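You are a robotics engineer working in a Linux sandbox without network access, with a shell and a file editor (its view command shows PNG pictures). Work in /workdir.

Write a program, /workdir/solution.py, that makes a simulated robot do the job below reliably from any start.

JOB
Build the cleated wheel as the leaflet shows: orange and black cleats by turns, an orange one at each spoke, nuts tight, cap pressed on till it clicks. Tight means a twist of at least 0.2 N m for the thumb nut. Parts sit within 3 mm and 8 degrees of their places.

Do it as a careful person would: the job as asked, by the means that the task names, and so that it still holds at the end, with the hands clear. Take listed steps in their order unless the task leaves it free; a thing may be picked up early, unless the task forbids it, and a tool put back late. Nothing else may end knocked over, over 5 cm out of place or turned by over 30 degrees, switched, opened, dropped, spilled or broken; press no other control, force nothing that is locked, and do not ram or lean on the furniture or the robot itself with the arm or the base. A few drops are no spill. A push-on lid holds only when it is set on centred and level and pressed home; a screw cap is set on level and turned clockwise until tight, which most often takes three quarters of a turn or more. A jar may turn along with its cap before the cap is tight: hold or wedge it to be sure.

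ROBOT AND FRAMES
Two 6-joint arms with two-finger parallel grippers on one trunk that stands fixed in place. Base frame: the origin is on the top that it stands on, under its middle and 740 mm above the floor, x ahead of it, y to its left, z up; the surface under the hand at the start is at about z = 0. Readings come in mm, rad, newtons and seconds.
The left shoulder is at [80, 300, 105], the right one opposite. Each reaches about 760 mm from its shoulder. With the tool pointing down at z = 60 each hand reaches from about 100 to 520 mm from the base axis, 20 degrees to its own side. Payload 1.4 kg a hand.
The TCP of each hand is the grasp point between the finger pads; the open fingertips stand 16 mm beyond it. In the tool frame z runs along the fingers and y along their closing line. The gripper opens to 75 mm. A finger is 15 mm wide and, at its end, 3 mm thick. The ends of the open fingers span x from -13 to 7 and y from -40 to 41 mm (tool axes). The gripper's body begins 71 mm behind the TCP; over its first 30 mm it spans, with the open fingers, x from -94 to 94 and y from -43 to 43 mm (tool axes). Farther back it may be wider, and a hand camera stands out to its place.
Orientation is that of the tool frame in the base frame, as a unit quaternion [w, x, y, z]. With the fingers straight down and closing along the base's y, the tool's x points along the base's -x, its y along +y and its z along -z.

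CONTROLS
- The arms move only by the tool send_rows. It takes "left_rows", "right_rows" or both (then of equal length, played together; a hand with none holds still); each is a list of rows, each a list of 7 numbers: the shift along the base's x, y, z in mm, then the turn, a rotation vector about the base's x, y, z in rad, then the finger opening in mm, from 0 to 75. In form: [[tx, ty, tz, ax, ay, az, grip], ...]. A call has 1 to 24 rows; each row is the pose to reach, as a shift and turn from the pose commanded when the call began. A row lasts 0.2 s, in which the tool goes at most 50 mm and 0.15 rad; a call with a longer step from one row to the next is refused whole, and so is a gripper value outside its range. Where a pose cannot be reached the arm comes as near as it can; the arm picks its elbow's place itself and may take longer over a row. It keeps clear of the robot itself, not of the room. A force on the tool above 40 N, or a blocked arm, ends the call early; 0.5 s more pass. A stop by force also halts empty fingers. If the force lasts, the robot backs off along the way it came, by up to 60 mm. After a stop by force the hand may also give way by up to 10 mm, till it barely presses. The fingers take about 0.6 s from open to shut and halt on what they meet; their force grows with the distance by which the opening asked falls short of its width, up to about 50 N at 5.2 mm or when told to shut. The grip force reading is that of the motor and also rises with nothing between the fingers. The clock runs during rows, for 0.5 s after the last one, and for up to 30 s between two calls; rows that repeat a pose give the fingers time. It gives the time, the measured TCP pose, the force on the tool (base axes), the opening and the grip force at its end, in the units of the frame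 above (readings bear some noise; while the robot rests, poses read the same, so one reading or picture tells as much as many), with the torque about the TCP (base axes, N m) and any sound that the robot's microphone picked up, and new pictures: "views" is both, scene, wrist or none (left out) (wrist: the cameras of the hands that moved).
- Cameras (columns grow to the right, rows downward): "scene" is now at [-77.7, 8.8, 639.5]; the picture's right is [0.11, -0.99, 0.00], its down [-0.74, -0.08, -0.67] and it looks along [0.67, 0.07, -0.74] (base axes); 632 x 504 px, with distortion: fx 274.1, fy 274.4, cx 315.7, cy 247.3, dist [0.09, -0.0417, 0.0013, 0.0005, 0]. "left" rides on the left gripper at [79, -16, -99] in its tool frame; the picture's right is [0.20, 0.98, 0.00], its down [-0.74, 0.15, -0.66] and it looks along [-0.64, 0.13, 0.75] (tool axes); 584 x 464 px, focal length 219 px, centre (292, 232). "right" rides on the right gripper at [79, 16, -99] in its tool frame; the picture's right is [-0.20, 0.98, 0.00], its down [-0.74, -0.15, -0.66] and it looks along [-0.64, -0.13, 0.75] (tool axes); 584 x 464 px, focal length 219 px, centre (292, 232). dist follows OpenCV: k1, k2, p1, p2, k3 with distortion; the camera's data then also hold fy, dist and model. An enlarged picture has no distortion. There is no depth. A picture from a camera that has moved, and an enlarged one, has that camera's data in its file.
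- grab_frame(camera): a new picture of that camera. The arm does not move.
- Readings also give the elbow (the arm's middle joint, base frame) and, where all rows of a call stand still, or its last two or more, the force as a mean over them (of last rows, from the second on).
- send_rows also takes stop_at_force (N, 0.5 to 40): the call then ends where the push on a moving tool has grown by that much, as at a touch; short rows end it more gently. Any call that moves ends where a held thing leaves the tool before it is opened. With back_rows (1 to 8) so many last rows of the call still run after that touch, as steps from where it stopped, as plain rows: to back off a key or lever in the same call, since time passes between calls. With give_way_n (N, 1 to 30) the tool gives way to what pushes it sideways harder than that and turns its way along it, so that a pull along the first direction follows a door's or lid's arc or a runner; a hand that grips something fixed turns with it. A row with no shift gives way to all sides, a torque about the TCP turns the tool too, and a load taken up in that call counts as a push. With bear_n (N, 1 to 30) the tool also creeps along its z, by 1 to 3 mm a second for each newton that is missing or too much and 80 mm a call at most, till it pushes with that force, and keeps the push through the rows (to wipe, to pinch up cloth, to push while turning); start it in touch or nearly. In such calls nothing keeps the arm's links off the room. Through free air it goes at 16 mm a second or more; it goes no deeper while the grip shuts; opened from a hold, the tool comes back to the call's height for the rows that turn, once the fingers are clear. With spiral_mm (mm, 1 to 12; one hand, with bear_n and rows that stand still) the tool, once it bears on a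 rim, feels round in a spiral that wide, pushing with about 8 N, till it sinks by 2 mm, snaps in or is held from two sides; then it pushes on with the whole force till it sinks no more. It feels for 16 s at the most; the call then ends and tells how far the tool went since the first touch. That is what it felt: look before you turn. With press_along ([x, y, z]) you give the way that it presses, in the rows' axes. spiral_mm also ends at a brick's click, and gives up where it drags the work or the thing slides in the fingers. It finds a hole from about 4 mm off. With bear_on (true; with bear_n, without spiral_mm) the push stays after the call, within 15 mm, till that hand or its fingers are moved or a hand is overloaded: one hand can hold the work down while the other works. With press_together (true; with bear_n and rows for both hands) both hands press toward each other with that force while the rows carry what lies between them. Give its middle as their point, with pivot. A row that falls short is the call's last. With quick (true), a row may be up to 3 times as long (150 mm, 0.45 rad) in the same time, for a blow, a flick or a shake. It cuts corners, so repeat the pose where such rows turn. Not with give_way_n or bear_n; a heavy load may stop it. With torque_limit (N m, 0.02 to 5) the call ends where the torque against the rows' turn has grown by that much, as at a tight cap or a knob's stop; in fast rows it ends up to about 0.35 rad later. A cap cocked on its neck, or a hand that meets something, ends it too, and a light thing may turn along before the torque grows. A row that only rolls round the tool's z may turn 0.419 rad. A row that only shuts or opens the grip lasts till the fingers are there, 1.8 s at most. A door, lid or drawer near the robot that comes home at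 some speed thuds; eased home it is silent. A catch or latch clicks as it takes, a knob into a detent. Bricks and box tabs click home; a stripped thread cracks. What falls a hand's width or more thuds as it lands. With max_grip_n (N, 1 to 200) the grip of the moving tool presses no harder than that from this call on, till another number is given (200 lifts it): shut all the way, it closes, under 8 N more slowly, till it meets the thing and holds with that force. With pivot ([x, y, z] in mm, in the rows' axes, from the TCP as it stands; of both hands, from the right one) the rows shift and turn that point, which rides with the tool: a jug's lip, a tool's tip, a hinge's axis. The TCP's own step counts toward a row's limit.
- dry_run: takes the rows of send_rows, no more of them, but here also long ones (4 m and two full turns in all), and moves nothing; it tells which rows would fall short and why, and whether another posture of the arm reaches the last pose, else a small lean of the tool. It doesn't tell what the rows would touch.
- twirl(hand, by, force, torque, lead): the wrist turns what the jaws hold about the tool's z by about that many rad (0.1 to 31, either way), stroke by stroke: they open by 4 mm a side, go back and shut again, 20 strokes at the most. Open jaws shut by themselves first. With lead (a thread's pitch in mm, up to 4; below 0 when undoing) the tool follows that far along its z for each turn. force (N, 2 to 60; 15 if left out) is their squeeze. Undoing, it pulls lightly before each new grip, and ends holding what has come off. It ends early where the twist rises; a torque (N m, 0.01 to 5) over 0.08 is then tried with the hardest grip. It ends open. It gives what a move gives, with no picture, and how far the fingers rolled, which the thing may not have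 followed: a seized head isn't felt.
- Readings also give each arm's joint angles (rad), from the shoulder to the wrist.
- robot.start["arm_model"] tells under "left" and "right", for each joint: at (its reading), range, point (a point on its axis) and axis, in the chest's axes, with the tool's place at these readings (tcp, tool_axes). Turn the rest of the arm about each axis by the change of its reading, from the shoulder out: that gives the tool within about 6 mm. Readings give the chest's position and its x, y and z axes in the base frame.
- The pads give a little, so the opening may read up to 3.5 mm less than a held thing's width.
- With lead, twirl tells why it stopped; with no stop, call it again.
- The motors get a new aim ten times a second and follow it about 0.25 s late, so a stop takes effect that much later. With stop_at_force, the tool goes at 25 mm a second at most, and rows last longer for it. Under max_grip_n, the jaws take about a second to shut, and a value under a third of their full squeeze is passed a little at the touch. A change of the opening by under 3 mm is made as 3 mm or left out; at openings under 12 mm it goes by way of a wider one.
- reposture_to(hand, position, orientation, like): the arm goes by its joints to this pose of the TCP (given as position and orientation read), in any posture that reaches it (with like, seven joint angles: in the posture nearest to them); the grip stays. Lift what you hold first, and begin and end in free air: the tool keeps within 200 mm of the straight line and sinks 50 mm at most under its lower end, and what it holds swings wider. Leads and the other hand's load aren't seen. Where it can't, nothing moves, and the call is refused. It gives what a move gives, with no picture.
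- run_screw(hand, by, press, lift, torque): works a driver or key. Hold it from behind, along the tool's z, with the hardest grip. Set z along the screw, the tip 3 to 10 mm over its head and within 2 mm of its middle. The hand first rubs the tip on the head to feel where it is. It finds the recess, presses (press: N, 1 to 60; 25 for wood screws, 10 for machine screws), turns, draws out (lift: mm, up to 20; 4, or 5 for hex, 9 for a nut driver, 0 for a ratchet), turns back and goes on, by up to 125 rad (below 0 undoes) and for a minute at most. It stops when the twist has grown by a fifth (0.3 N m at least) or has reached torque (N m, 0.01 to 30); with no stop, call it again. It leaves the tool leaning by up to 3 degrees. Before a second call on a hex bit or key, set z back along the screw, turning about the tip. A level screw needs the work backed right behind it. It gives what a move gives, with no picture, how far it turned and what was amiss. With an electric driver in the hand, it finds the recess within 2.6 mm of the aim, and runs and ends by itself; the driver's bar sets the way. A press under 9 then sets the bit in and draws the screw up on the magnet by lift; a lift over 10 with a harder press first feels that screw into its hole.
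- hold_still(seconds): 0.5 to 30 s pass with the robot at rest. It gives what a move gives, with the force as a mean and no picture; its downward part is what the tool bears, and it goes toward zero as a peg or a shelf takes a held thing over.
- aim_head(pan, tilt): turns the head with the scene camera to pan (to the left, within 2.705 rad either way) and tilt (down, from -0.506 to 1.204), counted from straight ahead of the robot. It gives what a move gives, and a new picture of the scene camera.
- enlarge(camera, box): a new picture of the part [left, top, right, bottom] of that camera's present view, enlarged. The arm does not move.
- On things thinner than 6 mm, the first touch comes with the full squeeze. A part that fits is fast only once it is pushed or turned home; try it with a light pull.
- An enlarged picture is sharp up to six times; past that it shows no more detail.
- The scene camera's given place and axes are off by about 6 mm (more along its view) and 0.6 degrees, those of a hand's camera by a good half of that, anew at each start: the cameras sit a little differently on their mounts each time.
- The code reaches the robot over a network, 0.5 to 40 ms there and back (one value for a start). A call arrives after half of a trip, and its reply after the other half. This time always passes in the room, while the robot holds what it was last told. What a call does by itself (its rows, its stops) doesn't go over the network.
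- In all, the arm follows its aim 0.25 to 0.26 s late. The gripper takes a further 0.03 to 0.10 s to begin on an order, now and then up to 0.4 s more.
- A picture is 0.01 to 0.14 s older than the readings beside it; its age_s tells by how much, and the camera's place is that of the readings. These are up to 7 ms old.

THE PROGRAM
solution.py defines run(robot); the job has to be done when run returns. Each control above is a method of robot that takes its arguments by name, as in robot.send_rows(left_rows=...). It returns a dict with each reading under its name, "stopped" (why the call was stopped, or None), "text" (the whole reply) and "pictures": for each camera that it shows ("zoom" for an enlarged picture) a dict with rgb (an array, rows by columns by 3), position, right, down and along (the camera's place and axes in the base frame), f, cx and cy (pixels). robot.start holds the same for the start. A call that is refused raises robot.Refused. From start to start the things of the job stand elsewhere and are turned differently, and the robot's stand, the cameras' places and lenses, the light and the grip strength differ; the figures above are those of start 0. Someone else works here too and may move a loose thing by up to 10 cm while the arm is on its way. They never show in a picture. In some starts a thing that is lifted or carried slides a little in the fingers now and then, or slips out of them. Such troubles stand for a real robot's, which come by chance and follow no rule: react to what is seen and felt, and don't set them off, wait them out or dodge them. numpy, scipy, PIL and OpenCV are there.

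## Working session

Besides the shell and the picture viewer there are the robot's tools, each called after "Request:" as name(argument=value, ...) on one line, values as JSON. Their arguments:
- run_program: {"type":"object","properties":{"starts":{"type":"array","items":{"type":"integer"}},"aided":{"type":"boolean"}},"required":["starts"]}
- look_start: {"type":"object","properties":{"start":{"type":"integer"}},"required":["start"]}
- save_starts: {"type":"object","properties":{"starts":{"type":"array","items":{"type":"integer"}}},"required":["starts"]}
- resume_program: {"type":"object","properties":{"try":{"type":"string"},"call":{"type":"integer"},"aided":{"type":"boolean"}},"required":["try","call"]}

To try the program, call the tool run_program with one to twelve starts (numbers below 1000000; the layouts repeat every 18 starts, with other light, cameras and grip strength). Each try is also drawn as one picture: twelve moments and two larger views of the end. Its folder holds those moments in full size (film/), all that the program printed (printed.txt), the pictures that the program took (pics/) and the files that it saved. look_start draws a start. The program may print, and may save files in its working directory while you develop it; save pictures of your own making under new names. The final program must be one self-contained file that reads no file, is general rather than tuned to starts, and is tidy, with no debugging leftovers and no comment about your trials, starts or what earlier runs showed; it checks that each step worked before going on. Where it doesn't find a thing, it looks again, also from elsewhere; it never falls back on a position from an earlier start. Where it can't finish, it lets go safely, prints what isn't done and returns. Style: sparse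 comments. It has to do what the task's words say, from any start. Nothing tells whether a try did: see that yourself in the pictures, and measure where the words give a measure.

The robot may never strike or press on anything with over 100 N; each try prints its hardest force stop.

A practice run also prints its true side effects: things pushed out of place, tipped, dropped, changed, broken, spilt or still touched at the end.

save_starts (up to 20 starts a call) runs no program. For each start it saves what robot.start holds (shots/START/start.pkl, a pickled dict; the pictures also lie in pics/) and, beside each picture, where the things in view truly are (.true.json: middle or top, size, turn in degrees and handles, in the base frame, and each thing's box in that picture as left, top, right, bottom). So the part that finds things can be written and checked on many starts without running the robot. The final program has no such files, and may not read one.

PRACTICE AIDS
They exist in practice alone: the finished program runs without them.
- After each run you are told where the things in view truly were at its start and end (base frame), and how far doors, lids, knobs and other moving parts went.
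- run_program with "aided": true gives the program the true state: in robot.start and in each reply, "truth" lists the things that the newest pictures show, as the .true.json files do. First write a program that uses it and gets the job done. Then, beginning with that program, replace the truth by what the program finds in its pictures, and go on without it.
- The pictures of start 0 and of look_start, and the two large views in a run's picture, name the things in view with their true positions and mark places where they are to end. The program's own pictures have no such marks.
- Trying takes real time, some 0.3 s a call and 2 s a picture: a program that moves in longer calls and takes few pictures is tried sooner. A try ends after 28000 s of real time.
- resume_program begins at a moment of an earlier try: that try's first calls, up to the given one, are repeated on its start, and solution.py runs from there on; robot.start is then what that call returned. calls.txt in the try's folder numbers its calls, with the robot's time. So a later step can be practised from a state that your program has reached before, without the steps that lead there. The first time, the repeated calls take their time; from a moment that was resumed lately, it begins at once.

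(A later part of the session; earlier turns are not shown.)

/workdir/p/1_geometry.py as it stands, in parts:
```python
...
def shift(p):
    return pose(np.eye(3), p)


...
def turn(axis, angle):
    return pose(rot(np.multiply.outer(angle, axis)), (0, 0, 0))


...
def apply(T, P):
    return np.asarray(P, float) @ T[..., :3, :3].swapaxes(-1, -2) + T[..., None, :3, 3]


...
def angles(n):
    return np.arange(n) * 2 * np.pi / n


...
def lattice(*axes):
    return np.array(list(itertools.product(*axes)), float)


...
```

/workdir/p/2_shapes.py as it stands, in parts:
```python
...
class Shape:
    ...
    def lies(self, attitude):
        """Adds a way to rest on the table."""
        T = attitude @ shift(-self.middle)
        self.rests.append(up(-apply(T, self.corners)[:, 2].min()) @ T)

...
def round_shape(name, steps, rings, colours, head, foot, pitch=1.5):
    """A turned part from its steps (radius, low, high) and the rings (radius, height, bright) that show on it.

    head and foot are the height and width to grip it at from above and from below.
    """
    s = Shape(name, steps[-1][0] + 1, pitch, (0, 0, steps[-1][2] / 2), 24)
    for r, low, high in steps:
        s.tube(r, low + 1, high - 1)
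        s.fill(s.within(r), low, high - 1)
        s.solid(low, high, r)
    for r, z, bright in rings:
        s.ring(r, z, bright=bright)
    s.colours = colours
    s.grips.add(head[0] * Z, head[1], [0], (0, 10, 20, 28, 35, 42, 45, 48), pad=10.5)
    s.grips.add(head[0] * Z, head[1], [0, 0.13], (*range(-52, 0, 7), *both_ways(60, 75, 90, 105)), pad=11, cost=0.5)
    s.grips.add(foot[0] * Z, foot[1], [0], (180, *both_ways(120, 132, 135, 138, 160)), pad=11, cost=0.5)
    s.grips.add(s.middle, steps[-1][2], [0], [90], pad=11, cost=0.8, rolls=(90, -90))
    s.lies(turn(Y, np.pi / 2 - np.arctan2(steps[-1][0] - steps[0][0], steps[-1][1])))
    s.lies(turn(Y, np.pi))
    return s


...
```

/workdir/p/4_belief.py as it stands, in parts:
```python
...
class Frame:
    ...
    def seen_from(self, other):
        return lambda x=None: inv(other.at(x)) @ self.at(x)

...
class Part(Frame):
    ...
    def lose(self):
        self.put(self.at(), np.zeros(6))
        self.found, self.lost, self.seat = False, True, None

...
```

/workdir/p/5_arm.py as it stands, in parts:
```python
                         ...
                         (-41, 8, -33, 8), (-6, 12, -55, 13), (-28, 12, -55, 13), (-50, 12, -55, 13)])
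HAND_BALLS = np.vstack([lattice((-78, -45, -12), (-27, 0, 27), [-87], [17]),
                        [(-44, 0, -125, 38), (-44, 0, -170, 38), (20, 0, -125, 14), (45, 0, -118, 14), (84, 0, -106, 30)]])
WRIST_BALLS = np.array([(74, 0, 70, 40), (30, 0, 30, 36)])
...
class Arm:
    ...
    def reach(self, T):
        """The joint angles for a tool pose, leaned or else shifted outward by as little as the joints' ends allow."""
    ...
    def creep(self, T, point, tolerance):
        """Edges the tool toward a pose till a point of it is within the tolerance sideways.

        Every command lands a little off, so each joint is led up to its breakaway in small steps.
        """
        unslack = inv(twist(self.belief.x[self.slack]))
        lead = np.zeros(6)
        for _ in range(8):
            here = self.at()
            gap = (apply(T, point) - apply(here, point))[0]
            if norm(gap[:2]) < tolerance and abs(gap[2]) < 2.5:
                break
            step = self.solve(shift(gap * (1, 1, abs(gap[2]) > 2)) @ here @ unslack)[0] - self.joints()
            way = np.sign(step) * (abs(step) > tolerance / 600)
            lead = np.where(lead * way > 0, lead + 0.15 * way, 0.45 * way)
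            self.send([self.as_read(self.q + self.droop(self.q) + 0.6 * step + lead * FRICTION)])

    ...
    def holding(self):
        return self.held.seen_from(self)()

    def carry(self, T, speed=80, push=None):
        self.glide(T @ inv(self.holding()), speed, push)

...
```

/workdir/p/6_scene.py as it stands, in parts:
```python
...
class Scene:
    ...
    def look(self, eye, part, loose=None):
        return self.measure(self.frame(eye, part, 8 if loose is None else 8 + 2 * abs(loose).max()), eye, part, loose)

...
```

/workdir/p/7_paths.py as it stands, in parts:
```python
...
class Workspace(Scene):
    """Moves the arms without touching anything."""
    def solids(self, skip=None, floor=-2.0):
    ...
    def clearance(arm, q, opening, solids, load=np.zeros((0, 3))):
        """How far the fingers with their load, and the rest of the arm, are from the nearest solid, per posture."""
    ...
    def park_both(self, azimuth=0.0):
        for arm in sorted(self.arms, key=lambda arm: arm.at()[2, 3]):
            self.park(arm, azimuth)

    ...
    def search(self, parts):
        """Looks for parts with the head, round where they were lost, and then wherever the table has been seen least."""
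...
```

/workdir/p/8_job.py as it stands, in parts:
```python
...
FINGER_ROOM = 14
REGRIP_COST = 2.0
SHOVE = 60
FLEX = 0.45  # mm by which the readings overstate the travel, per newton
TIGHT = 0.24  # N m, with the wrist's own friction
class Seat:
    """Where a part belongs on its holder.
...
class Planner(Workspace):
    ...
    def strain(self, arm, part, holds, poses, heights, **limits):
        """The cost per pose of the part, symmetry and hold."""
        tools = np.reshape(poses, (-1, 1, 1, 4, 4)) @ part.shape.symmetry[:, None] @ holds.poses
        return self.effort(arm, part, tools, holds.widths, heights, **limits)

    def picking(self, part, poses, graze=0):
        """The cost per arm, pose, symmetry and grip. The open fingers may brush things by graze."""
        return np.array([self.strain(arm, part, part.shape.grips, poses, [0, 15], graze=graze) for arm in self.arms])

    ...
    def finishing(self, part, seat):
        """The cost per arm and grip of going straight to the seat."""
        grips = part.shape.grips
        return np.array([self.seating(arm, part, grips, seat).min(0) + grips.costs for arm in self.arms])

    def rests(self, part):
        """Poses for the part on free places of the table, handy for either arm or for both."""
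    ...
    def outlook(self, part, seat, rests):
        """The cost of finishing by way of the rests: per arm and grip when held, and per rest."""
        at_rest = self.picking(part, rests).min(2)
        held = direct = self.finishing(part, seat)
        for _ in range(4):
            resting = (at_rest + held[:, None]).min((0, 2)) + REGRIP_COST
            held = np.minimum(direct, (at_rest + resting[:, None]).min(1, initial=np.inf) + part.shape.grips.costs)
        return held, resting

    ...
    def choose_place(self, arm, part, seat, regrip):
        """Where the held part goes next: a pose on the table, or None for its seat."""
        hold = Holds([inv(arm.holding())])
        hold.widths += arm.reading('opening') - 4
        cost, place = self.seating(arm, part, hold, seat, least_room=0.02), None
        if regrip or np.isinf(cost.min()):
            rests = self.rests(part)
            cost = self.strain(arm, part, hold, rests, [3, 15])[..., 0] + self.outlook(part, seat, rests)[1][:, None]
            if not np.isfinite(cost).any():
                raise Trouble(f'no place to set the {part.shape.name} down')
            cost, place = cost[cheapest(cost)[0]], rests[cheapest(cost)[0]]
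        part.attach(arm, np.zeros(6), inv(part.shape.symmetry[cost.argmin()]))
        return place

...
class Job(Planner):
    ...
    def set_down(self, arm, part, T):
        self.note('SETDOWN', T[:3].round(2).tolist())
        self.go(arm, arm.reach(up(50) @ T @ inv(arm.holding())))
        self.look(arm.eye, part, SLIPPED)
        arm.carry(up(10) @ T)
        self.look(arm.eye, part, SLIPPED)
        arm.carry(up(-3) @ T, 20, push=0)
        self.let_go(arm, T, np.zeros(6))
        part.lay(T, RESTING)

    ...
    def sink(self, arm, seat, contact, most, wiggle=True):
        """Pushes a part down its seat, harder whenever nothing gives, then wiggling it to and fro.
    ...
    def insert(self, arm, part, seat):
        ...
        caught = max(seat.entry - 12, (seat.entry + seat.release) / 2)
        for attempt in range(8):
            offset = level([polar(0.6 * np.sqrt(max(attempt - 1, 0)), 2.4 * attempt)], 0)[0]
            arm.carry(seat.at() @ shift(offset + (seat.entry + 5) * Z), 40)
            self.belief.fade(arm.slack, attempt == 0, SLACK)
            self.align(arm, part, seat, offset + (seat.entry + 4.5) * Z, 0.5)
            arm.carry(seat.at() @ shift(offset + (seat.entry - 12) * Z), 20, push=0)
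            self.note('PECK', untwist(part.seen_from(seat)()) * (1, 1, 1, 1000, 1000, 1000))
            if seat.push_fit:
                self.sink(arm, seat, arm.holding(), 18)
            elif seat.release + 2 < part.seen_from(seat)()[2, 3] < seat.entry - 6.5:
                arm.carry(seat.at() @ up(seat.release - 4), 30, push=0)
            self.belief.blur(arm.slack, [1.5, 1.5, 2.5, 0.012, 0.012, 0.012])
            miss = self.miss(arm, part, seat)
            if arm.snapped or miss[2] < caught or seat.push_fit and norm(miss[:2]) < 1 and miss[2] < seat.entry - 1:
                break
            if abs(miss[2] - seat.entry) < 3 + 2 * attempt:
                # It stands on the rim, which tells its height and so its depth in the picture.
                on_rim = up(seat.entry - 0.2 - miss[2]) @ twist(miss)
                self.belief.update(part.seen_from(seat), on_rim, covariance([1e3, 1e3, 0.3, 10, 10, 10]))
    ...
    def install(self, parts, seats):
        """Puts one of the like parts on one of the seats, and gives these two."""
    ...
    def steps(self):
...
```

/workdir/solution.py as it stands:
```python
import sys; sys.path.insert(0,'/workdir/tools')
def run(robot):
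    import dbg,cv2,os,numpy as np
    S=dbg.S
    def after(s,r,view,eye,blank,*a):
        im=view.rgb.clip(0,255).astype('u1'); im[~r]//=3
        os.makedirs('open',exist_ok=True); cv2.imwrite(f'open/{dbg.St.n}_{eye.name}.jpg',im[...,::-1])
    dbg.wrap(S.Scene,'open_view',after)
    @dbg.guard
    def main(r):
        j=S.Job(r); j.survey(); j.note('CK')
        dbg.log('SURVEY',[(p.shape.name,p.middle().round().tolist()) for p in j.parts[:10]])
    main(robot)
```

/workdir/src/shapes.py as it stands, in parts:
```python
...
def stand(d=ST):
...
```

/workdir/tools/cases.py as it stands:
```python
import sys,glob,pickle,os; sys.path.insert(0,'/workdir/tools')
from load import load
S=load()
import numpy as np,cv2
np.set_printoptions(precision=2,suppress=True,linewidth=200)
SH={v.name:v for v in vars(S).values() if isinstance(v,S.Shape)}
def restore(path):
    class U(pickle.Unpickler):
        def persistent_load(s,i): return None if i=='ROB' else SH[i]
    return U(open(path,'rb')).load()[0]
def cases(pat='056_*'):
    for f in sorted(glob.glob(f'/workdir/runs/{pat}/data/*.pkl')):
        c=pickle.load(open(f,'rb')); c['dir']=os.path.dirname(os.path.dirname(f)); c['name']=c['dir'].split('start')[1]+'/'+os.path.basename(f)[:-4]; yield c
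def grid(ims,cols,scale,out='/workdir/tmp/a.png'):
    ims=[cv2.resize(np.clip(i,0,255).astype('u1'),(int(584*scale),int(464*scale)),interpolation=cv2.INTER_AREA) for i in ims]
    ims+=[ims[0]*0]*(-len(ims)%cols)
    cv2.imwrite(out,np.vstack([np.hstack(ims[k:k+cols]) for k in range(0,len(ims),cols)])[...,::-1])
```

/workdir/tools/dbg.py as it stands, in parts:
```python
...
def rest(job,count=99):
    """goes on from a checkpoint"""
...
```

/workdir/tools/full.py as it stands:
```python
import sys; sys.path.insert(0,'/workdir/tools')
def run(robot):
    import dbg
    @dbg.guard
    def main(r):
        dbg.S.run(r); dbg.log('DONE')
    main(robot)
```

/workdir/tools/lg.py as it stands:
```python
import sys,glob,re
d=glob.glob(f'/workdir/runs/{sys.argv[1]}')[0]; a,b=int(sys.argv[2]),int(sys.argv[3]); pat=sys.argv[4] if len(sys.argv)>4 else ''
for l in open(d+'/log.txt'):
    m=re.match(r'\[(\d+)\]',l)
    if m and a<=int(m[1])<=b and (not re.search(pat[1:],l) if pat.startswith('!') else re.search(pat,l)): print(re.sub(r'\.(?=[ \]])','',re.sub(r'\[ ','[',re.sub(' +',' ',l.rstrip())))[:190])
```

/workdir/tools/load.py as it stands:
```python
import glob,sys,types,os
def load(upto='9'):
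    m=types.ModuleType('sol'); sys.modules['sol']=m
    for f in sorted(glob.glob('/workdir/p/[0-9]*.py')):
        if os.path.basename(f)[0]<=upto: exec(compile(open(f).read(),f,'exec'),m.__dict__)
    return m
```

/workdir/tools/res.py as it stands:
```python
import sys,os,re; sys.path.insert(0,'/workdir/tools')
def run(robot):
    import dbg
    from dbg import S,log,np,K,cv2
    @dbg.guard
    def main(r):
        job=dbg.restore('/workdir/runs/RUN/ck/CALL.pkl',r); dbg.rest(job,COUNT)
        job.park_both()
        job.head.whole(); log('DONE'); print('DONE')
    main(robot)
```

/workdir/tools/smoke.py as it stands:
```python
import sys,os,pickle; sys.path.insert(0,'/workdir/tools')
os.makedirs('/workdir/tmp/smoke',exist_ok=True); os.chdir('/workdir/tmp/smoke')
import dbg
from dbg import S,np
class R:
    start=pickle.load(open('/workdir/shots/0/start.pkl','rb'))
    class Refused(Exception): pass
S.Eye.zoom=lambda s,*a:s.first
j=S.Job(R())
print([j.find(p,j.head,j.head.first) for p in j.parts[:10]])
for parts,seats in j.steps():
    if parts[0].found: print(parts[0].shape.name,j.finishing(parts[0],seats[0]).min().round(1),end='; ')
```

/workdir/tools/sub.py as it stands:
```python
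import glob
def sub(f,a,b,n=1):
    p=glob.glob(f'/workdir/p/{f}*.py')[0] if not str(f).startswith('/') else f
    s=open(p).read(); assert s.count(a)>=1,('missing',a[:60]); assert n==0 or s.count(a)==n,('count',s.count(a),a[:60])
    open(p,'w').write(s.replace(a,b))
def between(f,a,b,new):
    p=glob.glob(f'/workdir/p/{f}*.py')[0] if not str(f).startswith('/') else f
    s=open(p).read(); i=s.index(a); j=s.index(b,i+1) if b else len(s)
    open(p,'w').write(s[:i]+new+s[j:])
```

```bash
cd /workdir; cat > tools/plans.py <<'E'
import sys; sys.path.insert(0,'/workdir/tools')
from cases import *
import time
S.Workspace.make_room=lambda *a:None
S.Arm.may_take=lambda *a:True
for d in ['068_start126','067_start119','067_start135','067_start121','061_start113']:
    cks=sorted(glob.glob(f'/workdir/runs/{d}/ck/*.pkl'),key=lambda f:int(os.path.basename(f)[:-4]))
    out=[];t=time.process_time()
    for k,step in ((0,0),(1,1),(7,2),(13,3),(14,4),(17,5),(18,6)):
        job=restore(cks[k]); parts,seats=job.steps()[step]; p,seat=parts[0],seats[0]
        for a in job.arms: a.mishaps=[]
        held=job.outlook(p,seat,job.rests(p))[0]
        poses=[p.at()]+[S.shift((330,150,0))@S.turn(S.Z,.5)@r for r in p.shape.rests[1:]]
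        out.append('/'.join('%.1f'%(job.picking(p,T,5)[:,0]+held[:,None]).min() for T in poses))
    print(d[-3:],*out,'%.0fs'%(time.process_time()-t))
E
python3 tools/plans.py; rm -rf p_old68; cp -r p p_old68; python3 - <<'E'
import sys; sys.path.insert(0,'tools')
from sub import *
sub(5,"HAND_BALLS = np.vstack([lattice((-78, -45, -12), (-27, 0, 27), [-87], [17]),\n","HAND_BALLS = np.vstack([lattice((-78, -45, -12), (-27, 0, 27), [-87], [17]), lattice([-83], (-33, -11, 11, 33), [-62], [10]),\n")
sub(5,"        for _ in range(8):\n            here = self.at()","        for _ in range(12):\n            here = self.at()")
sub(5,"lead + 0.15 * way, 0.45 * way)","lead + 0.15 * way * np.maximum(abs(lead), 1), 0.45 * way)")
sub(8,"REGRIP_COST = 2.0\n","REGRIP_COST = 2.0\nHOVER, HOVER_COST = 16, 6.0  # a strongly tilted hand meets the table before its load does\n")
sub(8,"""        at_rest = self.picking(part, rests).min(2)
""","""        picking = self.picking(part, rests).min(2)
        placing = np.minimum(picking, self.picking(part, up(HOVER) @ rests).min(2) + HOVER_COST)
""")
sub(8,"resting = (at_rest + held","resting = (picking + held")
sub(8,"(at_rest + resting[:, None])","(placing + resting[:, None])")
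sub(8,"""            cost = self.strain(arm, part, hold, rests, [3, 15])[..., 0] + self.outlook(part, seat, rests)[1][:, None]
""","""            down, hovering = (self.strain(arm, part, hold, rests, [z, z + 12])[..., 0] for z in (3, 3 + HOVER))
            cost = np.minimum(down, hovering + HOVER_COST) + self.outlook(part, seat, rests)[1][:, None]
""")
sub(8,"""        arm.carry(up(10) @ T)
        self.look(arm.eye, part, SLIPPED)
        arm.carry(up(-3) @ T, 20, push=0)
""","""        hand = self.clearance(arm, arm.reach(T @ inv(arm.holding()))[None], 0, self.solids())[1][0]
        lowest = np.clip(3 - hand, -3, HOVER)
        arm.carry(up(lowest + 13) @ T)
        self.look(arm.eye, part, SLIPPED)
        arm.carry(up(lowest) @ T, 20, push=0)
""")
sub(8,"""            if seat.push_fit:
                self.sink(arm, seat, arm.holding(), 18)
            elif seat.release + 2 < part.seen_from(seat)()[2, 3] < seat.entry - 6.5:
""","""            felt = part.seen_from(seat)()[:3, 3]
            if seat.push_fit and norm(felt[:2]) < 2.2:
                self.sink(arm, seat, arm.holding(), 18)
            elif seat.release + 2 < felt[2] < seat.entry - 6.5:
""")
E
python3 tools/plans.py
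```

```text
126 1.7 1.1/8.4/7.8/8.0 1.1/5.4/8.1/4.8 1.7 1.1/3.3/inf 1.7/3.4/inf 1.8/7.7/12.1 27s
119 1.3 1.5/inf/inf/inf 1.2/inf/inf/inf 4.1 1.1/25.9/inf 2.1/26.7/inf 1.3/inf/inf 30s
135 2.0 1.2/8.5/6.4/8.2 1.2/8.2/8.4/8.3 1.5 1.2/6.3/inf 1.9/6.5/inf 1.5/7.8/12.2 31s
121 1.9 1.0/8.3/6.0/8.0 1.1/8.1/8.0/8.0 1.5 1.1/6.4/inf 2.4/6.5/inf 1.4/7.9/12.2 30s
113 1.3 1.3/inf/inf/inf 1.2/15.6/inf/inf 4.1 2.9/10.4/inf 1.6/9.8/inf 1.3/11.8/inf 32s
126 1.7 1.1/8.8/7.9/8.1 1.1/5.4/8.2/4.8 1.7 1.1/3.3/inf 1.7/3.4/inf 1.8/8.1/18.4 59s
119 1.3 1.5/inf/inf/inf 1.2/inf/inf/inf 4.1 1.1/inf/inf 2.1/26.7/inf 1.3/inf/inf 65s
135 2.0 1.2/8.9/8.4/9.2 1.2/8.5/9.4/9.3 1.5 1.2/6.4/inf 1.9/6.5/inf 1.5/8.1/19.2 64s
121 1.9 1.0/8.7/8.0/8.5 1.1/8.3/8.7/8.5 1.5 1.1/6.4/inf 2.4/6.6/inf 1.4/8.4/21.4 59s
113 1.3 1.3/inf/inf/inf 1.2/inf/inf/inf 4.1 2.9/11.3/inf 1.6/10.0/inf 1.3/11.8/inf 63s
```

```bash
cd /workdir; grep -n -A5 "def lies" p/2_shapes.py; grep -n "rests" p/6b_shots.py; cp p_old68/8_job.py p/8_job.py; python3 - <<'E'
import sys; sys.path.insert(0,'tools')
from sub import *
sub(8,"""            if seat.push_fit:
                self.sink(arm, seat, arm.holding(), 18)
            elif seat.release + 2 < part.seen_from(seat)()[2, 3] < seat.entry - 6.5:
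""","""            felt = part.seen_from(seat)()[:3, 3]
            if seat.push_fit and norm(felt[:2]) < 2.2:
                self.sink(arm, seat, arm.holding(), 18)
            elif seat.release + 2 < felt[2] < seat.entry - 6.5:
""")
sub(2,"""    s.lies(turn(Y, np.pi))
""","""    s.lies(turn(Y, np.pi))
    s.lies(turn(Y, 1.72))  # let go like this, one that was upside down topples onto its side
""")
E
sed -i 's/S.shift((330,150,0))/S.shift((330,150,0) if job.stand.middle()[0]<300 else (180,0,0))/' tools/plans.py; python3 tools/plans.py
```

```text
92:    def lies(self, attitude):
93-        """Adds a way to rest on the table."""
94-        T = attitude @ shift(-self.middle)
95-        self.rests.append(up(-apply(T, self.corners)[:, 2].min()) @ T)
96-
97-    def samples(self, eye):
104:        fits += [self.judge(shift(place) @ turn(Z, yaw) @ rest) for rest in shape.rests for yaw in angles(12)]
126 1.7 1.1/8.8/7.9/8.1 1.1/5.4/8.2/4.8 1.7 1.1/3.3/11.7/6.8 1.7/3.4/12.5/6.8 1.8/8.1/13.0/8.4 33s
119 1.3 1.5/8.9/11.2/11.6 1.2/8.4/11.6/11.5 4.1 1.1/3.9/12.2/6.9 2.1/3.3/13.1/6.8 1.3/7.8/14.1/8.7 37s
135 2.0 1.2/8.9/8.4/9.2 1.2/8.5/9.4/9.3 1.5 1.2/6.4/12.2/6.8 1.9/6.5/13.1/6.9 1.5/8.1/15.4/9.3 36s
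121 1.9 1.0/8.7/8.0/8.5 1.1/8.3/8.7/8.5 1.5 1.1/6.4/12.2/6.9 2.4/6.6/13.2/7.0 1.4/8.4/15.5/11.4 34s
113 1.3 1.3/9.4/11.2/11.5 1.2/8.8/11.6/11.5 4.1 2.9/4.5/12.2/7.2 1.6/3.8/13.0/7.1 1.3/8.4/14.1/8.6 35s
```

```bash
cd /workdir; cat tools/drops.py; cat tools/mkres.sh; for s in 126 129 118; do ls runs/068_start$s/ck | sort -n | tr '\n' ' '; echo; done
```

```text
import sys,os,re; sys.path.insert(0,'/workdir/tools')
def run(robot):
    import dbg
    from dbg import S,log,np,St
    rng=np.random.default_rng(int(re.findall(r'\d+',os.getcwd())[-1]))
    P={'drum':.15,'clamp plate':.3,'thumb nut':.4,'bearing':.6,'cap':.6}
    class G: due=None; searches=0; seen=set()
    def picked(s,r,part,*a):
        if id(part) not in G.seen and rng.random()<P.get(part.shape.name,.33): G.due=rng.integers(1,16)
        G.seen.add(id(part))
    dbg.wrap(S.Job,'pick',picked)
    send=S.Arm.send
    def drop(s,poses,**o):
        if s.held and G.due is not None:
            if G.due>=len(poses): G.due-=len(poses); G.due=max(G.due,1)
            else:
                k=G.due; G.due=None; part=np.array(poses[:k+2]); rows=s.rows(part)
                for row in rows[s.name+'_rows'][k:]: row[6]=min(75,float(s.reading('opening'))+25)
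                s.read(s.robot.send_rows(**rows)); s.aim=part[-1]
                log('DROPPED',s.held.shape.name,s.held.middle().round()); G.searches=0
                raise S.Trouble('dropped')
        return send(s,poses,**o)
    S.Arm.send=drop
    def clear(s,*a,**k): G.due=None
    dbg.wrap(S.Job,'align',None,clear); dbg.wrap(S.Job,'let_go',None,clear)
    class Skip(Exception): pass
    def counted(s,parts):
        if parts[0].lost:
            G.searches+=1
            if G.searches>2: raise Skip(parts[0])
    def truth(s,r,parts):
        if parts[0].lost:
            s.head.whole(); m=parts[0].middle()
            t=[np.array(x.get('centre',[9e3]*3)) for x in (St.truth['things'] if isinstance(St.truth,dict) else St.truth)]
            if t: log('FOUND',m.round(1),'err',(m-min(t,key=lambda p:np.linalg.norm(p-m))).round(1))
    dbg.wrap(S.Job,'search',truth,counted)
    @dbg.guard
    def main(r):
        job=S.Job(r); job.survey()
        for parts,seats in job.steps():
            while seats:
                try: part,seat=job.install([p for p in parts if not p.done],seats)
                except Skip as e: part,seat=e.args[0],seats[-1]; log('TROUBLE SKIPPED',part.shape.name); print('skipped',part.shape.name)
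                seats.remove(seat); part.done=True; G.searches=0; job.note('CK')
        job.park_both(); log('DONE')
    main(robot)
#!/bin/bash
sed "s/RUN/$1/; s/CALL/$2/; s/COUNT/${3:-99}/" /workdir/tools/res.py > /workdir/solution.py
55.pkl 108.pkl 160.pkl 204.pkl 245.pkl 284.pkl 326.pkl 363.pkl 409.pkl 445.pkl 505.pkl 544.pkl 585.pkl 626.pkl 674.pkl 769.pkl 882.pkl 973.pkl 1089.pkl 1143.pkl 
54.pkl 93.pkl 162.pkl 209.pkl 247.pkl 284.pkl 329.pkl 368.pkl 415.pkl 462.pkl 497.pkl 543.pkl 580.pkl 618.pkl 675.pkl 776.pkl 888.pkl 982.pkl 1123.pkl 1165.pkl 
54.pkl 120.pkl 157.pkl 197.pkl 238.pkl 293.pkl 335.pkl 378.pkl 417.pkl 472.pkl 511.pkl 568.pkl 604.pkl 650.pkl 702.pkl 810.pkl 904.pkl 1007.pkl 1120.pkl 1172.pkl 
```

```bash
cd /workdir; cat tools/res.py; cat > tools/flip.py <<'E'
import sys; sys.path.insert(0,'/workdir/tools')
def run(robot):
    import dbg
    from dbg import S,log,np
    @dbg.guard
    def main(r):
        job=dbg.restore('/workdir/runs/RUN/ck/CALL.pkl',r)
        class Flipped(Exception): pass
        def insert(arm,part,seat):
            job.set_down(arm,part,seat.at()); raise Flipped
        job.insert=insert
        for part in PARTS:
            T=job.rests(part)[0]; A=S.turn(S.Y,2.55)@S.shift(-part.shape.middle)
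            A=S.up(2-S.apply(A,part.shape.corners)[:,2].min())@A
            seats=[S.Seat(job.stand,S.inv(job.stand.at())@S.shift(T[:3,3])@S.turn(S.Z,a)@A,15,0) for a in S.angles(6)]
            seat=max(seats,key=lambda s:np.isfinite(job.finishing(part,s)).sum())
            try: job.install([part],[seat])
            except Flipped: log('DROPPED flipped',part.shape.name); part.lose(); job.search([part])
            except S.Trouble as e: log('TROUBLE flip failed',e)
        del job.insert
        dbg.rest(job); job.park_both(); log('DONE')
    main(robot)
E
sed "s/RUN/068_start126/; s/CALL/882/; s/PARTS/[p for p in job.nuts if not p.seat]+[job.bearing,job.cap]/" tools/flip.py > solution.py
```

```text
import sys,os,re; sys.path.insert(0,'/workdir/tools')
def run(robot):
    import dbg
    from dbg import S,log,np,K,cv2
    @dbg.guard
    def main(r):
        job=dbg.restore('/workdir/runs/RUN/ck/CALL.pkl',r); dbg.rest(job,COUNT)
        job.park_both()
        job.head.whole(); log('DONE'); print('DONE')
    main(robot)
```

Request:
resume_program(try="068_start126", call=882)

```text
start 126: the program ran to its end; ended at 2873 s after 1286 calls; force stops 0; side effects: none; picture: runs/070_start126/film.png
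truly, at the start (base frame, mm): wheel drum middle [252.0, 250.0, 23.0], turned -95.0 degrees; tall cleat middle [355.0, -171.0, 27.0], turned -82.0 degrees; low cleat middle [368.0, -270.0, 27.0], turned -82.0 degrees; tall cleat middle [361.0, -220.0, 27.0], turned -82.0 degrees; low cleat middle [374.0, -319.0, 27.0], turned -82.0 degrees; tall cleat middle [404.0, -164.0, 27.0], turned -82.0 degrees; low cleat middle [417.0, -263.0, 27.0], turned -82.0 degrees; tall cleat middle [411.0, -213.0, 27.0], turned -82.0 degrees; low cleat middle [424.0, -313.0, 27.0], turned -82.0 degrees; tall cleat middle [454.0, -157.0, 27.0], turned -82.0 degrees; low cleat middle [467.0, -256.0, 27.0], turned -82.0 degrees; tall cleat middle [460.0, -207.0, 27.0], turned -82.0 degrees; low cleat middle [474.0, -306.0, 27.0], turned -82.0 degrees; clamp plate middle [292.0, 446.0, 8.0], turned -114.0 degrees; flanged bearing middle [470.0, 240.0, 11.0], turned -83.0 degrees; thumb nut middle [261.0, -339.0, 13.0], turned -65.0 degrees
truly, at the end (base frame, mm): wheel drum middle [275.0, -76.0, 58.0], turned -90.0 degrees; tall cleat middle [314.0, -144.0, 58.0], turned -61.0 degrees; low cleat middle [210.0, -38.0, 58.0], turned 149.0 degrees; tall cleat middle [236.0, -8.0, 58.0], turned 120.0 degrees; low cleat middle [339.0, -38.0, 58.0], turned 30.0 degrees; tall cleat middle [236.0, -143.0, 58.0], turned -120.0 degrees; low cleat middle [275.0, -151.0, 58.0], turned -90.0 degrees; tall cleat middle [314.0, -8.0, 58.0], turned 60.0 degrees; low cleat middle [275.0, 0.0, 58.0], turned 88.0 degrees; tall cleat middle [196.0, -76.0, 58.0], turned 180.0 degrees; low cleat middle [209.0, -114.0, 58.0], turned -150.0 degrees; tall cleat middle [353.0, -76.0, 58.0], turned -2.0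 degrees; low cleat middle [340.0, -113.0, 58.0], turned -32.0 degrees; clamp plate middle [275.0, -76.0, 89.0], turned 150.0 degrees; flanged bearing middle [275.0, -75.0, 96.0], turned 44.0 degrees; thumb nut middle [299.0, -117.0, 98.0], turned -170.0 degrees
```

```bash
cd /workdir; python3 tools/lg.py 070_start126 0 9999 'TROUB|PLAN|LOCATE|SETDOWN|SHOVE|CHECK|DROPP|snap|Trace|Error|DONE' | sed -E 's/\[0 0 50 0 0 20\]//; s/SETDOWN.*\], \[/SETDOWN [/; s/(LOCATE [a-z ]*)\[[^]]*\]/\1/' | cut -c1-90 | paste - -
```

```text
[885] PLAN thumb nut 10.34 right 4 35.0 	[899] SETDOWN [-0.95, 0.0, 0.32, 7.4]]
[916] PLAN thumb nut 5.17 left 23 105.0 	[928] SETDOWN [-0.99, 0.0, -0.15, 16.37]]
[939] PLAN thumb nut 2.72 left 46 120.0 	[942] TROUBLE the thumb nut is not where it was
[979] LOCATE thumb nut  True [203.2 556.3 13.1] [-0.85 0.39 0.35]	[982] PLAN thumb nut 5.52 left 23 105.0 
[992] SETDOWN [-0.56, 0.0, -0.83, 29.92]]	[1001] DROPPED flipped thumb nut
[1037] LOCATE thumb nut  True [142.8 -6.7 12.9] [-0 -0.01 -1 ]	[1042] PLAN bearing 8.84 left 4 35.0 
[1052] SETDOWN [-0.95, 0.0, 0.3, 13.33]]	[1064] PLAN bearing 3.79 left 23 105.0 
[1075] SETDOWN [-0.56, 0.0, -0.83, 30.25]]	[1083] DROPPED flipped bearing
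[1118] LOCATE bearing  True [208.3 135.6 11.7] [-0.03 0.01 -1 ]	[1121] PLAN cap -3.81 left 142 0.0 
[1121] SHOVE [-57.96 15.53 0 ] 61.0 [[-0.26, -0.97, 0.0, 373.71], [-0.97, 0.26, 0.0, 204.4	[1128] TROUBLE the cap cannot be gripped where it lies
[1165] LOCATE cap  True [336.7 214.5 8.8] [0 0.01 1 ]	[1168] PLAN cap -3.84 left 143 1.0 
[1168] SHOVE [-60 0 0] 61.0 [[0.0, 1.0, 0.0, 318.04], [1.0, -0.0, 0.0, 214.52], [0.0, -0.0	[1176] TROUBLE the cap cannot be gripped where it lies
[1213] LOCATE cap  True [279.9 216.3 9.1] [-0 0.01 1 ]	[1216] PLAN cap -3.85 left 142 0.0 
[1216] SHOVE [0 60 0] 61.0 [[-1.0, 0.0, 0.0, 279.91], [-0.0, 1.0, 0.0, 234.93], [-0.0, -0.	[1223] TROUBLE the cap cannot be gripped where it lies
[1260] LOCATE cap  True [280.5 270.3 8.9] [0 0.01 1 ]	[1263] PLAN cap -3.68 left 65 1.0 
[1263] SHOVE [-51.96 30 0 ] -14.0 [[0.5, 0.87, 0.0, 302.19], [0.87, -0.5, 0.0, 257.76], [0	[1272] TROUBLE the cap cannot be gripped where it lies
[1312] LOCATE cap  True [229.9 300 9.2] [-0.01 0.01 1 ]	[1315] PLAN cap -3.65 left 142 1.0 
[1315] SHOVE [42.43 42.43 0 ] 61.0 [[-0.71, 0.71, 0.0, 242.98], [0.71, 0.71, -0.0, 313.09]	[1323] TROUBLE the cap cannot be gripped where it lies
[1360] LOCATE cap  True [268.9 340.2 9.4] [-0 0 1]	[1363] PLAN cap -3.83 left 142 0.0 
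[1363] SHOVE [-57.96 15.53 0 ] 61.0 [[-0.26, -0.97, 0.0, 250.79], [-0.97, 0.26, 0.0, 345.0	[1370] TROUBLE the cap cannot be gripped where it lies
[1409] LOCATE cap  True [214.6 353.7 9.4] [-0.01 0.01 1 ]	[1412] PLAN cap -3.76 left 143 1.0 
[1412] SHOVE [51.96 30 0 ] 61.0 [[0.5, -0.87, 0.0, 230.72], [-0.87, -0.5, -0.0, 362.98], [	[1419] TROUBLE the cap cannot be gripped where it lies
[1458] LOCATE cap  True [262.1 381.2 9.4] [-0.01 -0 1 ]	[1461] PLAN cap -3.6 left 142 0.0 
[1461] SHOVE [57.96 15.53 0 ] 61.0 [[-0.26, 0.97, 0.0, 279.97], [0.97, 0.26, -0.0, 386.03]	[1469] TROUBLE the cap cannot be gripped where it lies
[1506] LOCATE cap  True [314.4 396.5 9.7] [-0.01 0 1 ]	[1509] PLAN cap -3.8 left 143 1.0 
[1509] SHOVE [51.96 -30 0 ] 61.0 [[-0.5, -0.87, -0.0, 331.04], [-0.87, 0.5, -0.0, 386.86],	[1516] TROUBLE the cap cannot be gripped where it lies
[1553] LOCATE cap  True [362.6 368.9 9.6] [-0 0.01 1 ]	[1556] PLAN cap -3.74 left 142 1.0 
[1556] SHOVE [15.53 57.96 0 ] 61.0 [[-0.97, 0.26, 0.0, 367.6], [0.26, 0.97, -0.0, 387.42],	[1564] TROUBLE the cap cannot be gripped where it lies
[1601] LOCATE cap  True [379.5 421.6 9.2] [-0.02 -0 1 ]	[1604] PLAN cap -3.64 left 143 1.0 
[1604] SHOVE [51.96 30 0 ] 61.0 [[0.5, -0.87, 0.0, 396.07], [-0.87, -0.5, -0.0, 431.17], [	[1611] TROUBLE the cap cannot be gripped where it lies
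[1648] LOCATE cap  True [427.7 448.9 9.2] [-0.02 -0.01 1 ]	[1651] PLAN cap -3.68 left 64 1.0 
[1651] SHOVE [-30 51.96 0 ] -14.0 [[-0.87, -0.5, 0.0, 439.84], [-0.5, 0.87, 0.0, 427.78], 	[1659] TROUBLE the cap cannot be gripped where it lies
[1696] LOCATE cap  True [398.2 499.2 9.2] [-0 -0.02 1 ]	[1699] PLAN cap -3.66 left 142 1.0 
[1699] SHOVE [57.96 15.53 0 ] 61.0 [[-0.26, 0.97, 0.0, 416.65], [0.97, 0.26, -0.0, 504.18]	[1706] TROUBLE the cap cannot be gripped where it lies
[1743] LOCATE cap  True [449.4 514.9 9.9] [-0.03 -0.03 1 ]	[1746] PLAN cap -3.46 left 142 2.0 
[1746] SHOVE [-60 0 0] 61.0 [[-0.0, -1.0, 0.0, 431.03], [-1.0, 0.0, 0.0, 514.91], [-0.0, -	[1754] TROUBLE the cap cannot be gripped where it lies
[1756] TROUBLE flip failed the cap cannot be gripped where it lies	[1759] PLAN thumb nut 11.93 left 48 135.0 
[1771] SETDOWN [-0.99, 0.0, -0.15, 16.37]]	[1783] PLAN thumb nut 5.34 left 20 60.0 
[1885] CHECKPOINT 1885 cpu 509	[1891] PLAN bearing 12.41 left 49 138.0 
[1904] SETDOWN [-0.99, 0.0, -0.15, 21.07]]	[1918] PLAN bearing 6.3 right 24 52.0 
[1998] PLAN bearing 0.75 right 0 0.0 	[2042] CHECKPOINT 2042 cpu 540
[2077] LOCATE cap  True [393.3 514.1 10.1] [-0.01 -0.01 1 ]	[2080] PLAN cap -3.84 left 143 1.0 
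[2080] SHOVE [-51.96 -30 0 ] 61.0 [[-0.5, 0.87, -0.0, 377.26], [0.87, 0.5, 0.0, 504.8], [0	[2087] TROUBLE the cap cannot be gripped where it lies
[2124] LOCATE cap  True [344.7 485.1 10.1] [-0.02 -0.02 1 ]	[2127] PLAN cap 1.75 left 2 20.0 
[2156] send_rows ['heard: snap'] None	[2164] CHECKPOINT 2164 cpu 574
[2168] DONE	
```

```bash
cd /workdir; python3 tools/smoke.py; cp tools/full.py solution.py; rm -rf p_old71; cp -r p p_old71; df -h /workdir | tail -1
```

```text
[True, True, True, False, False, True, True, True, True, False]
drum 0.8; thumb nut 0.6; bearing 0.7; cap 0.6; /dev/vda        252G   12G   70G  15% /
```

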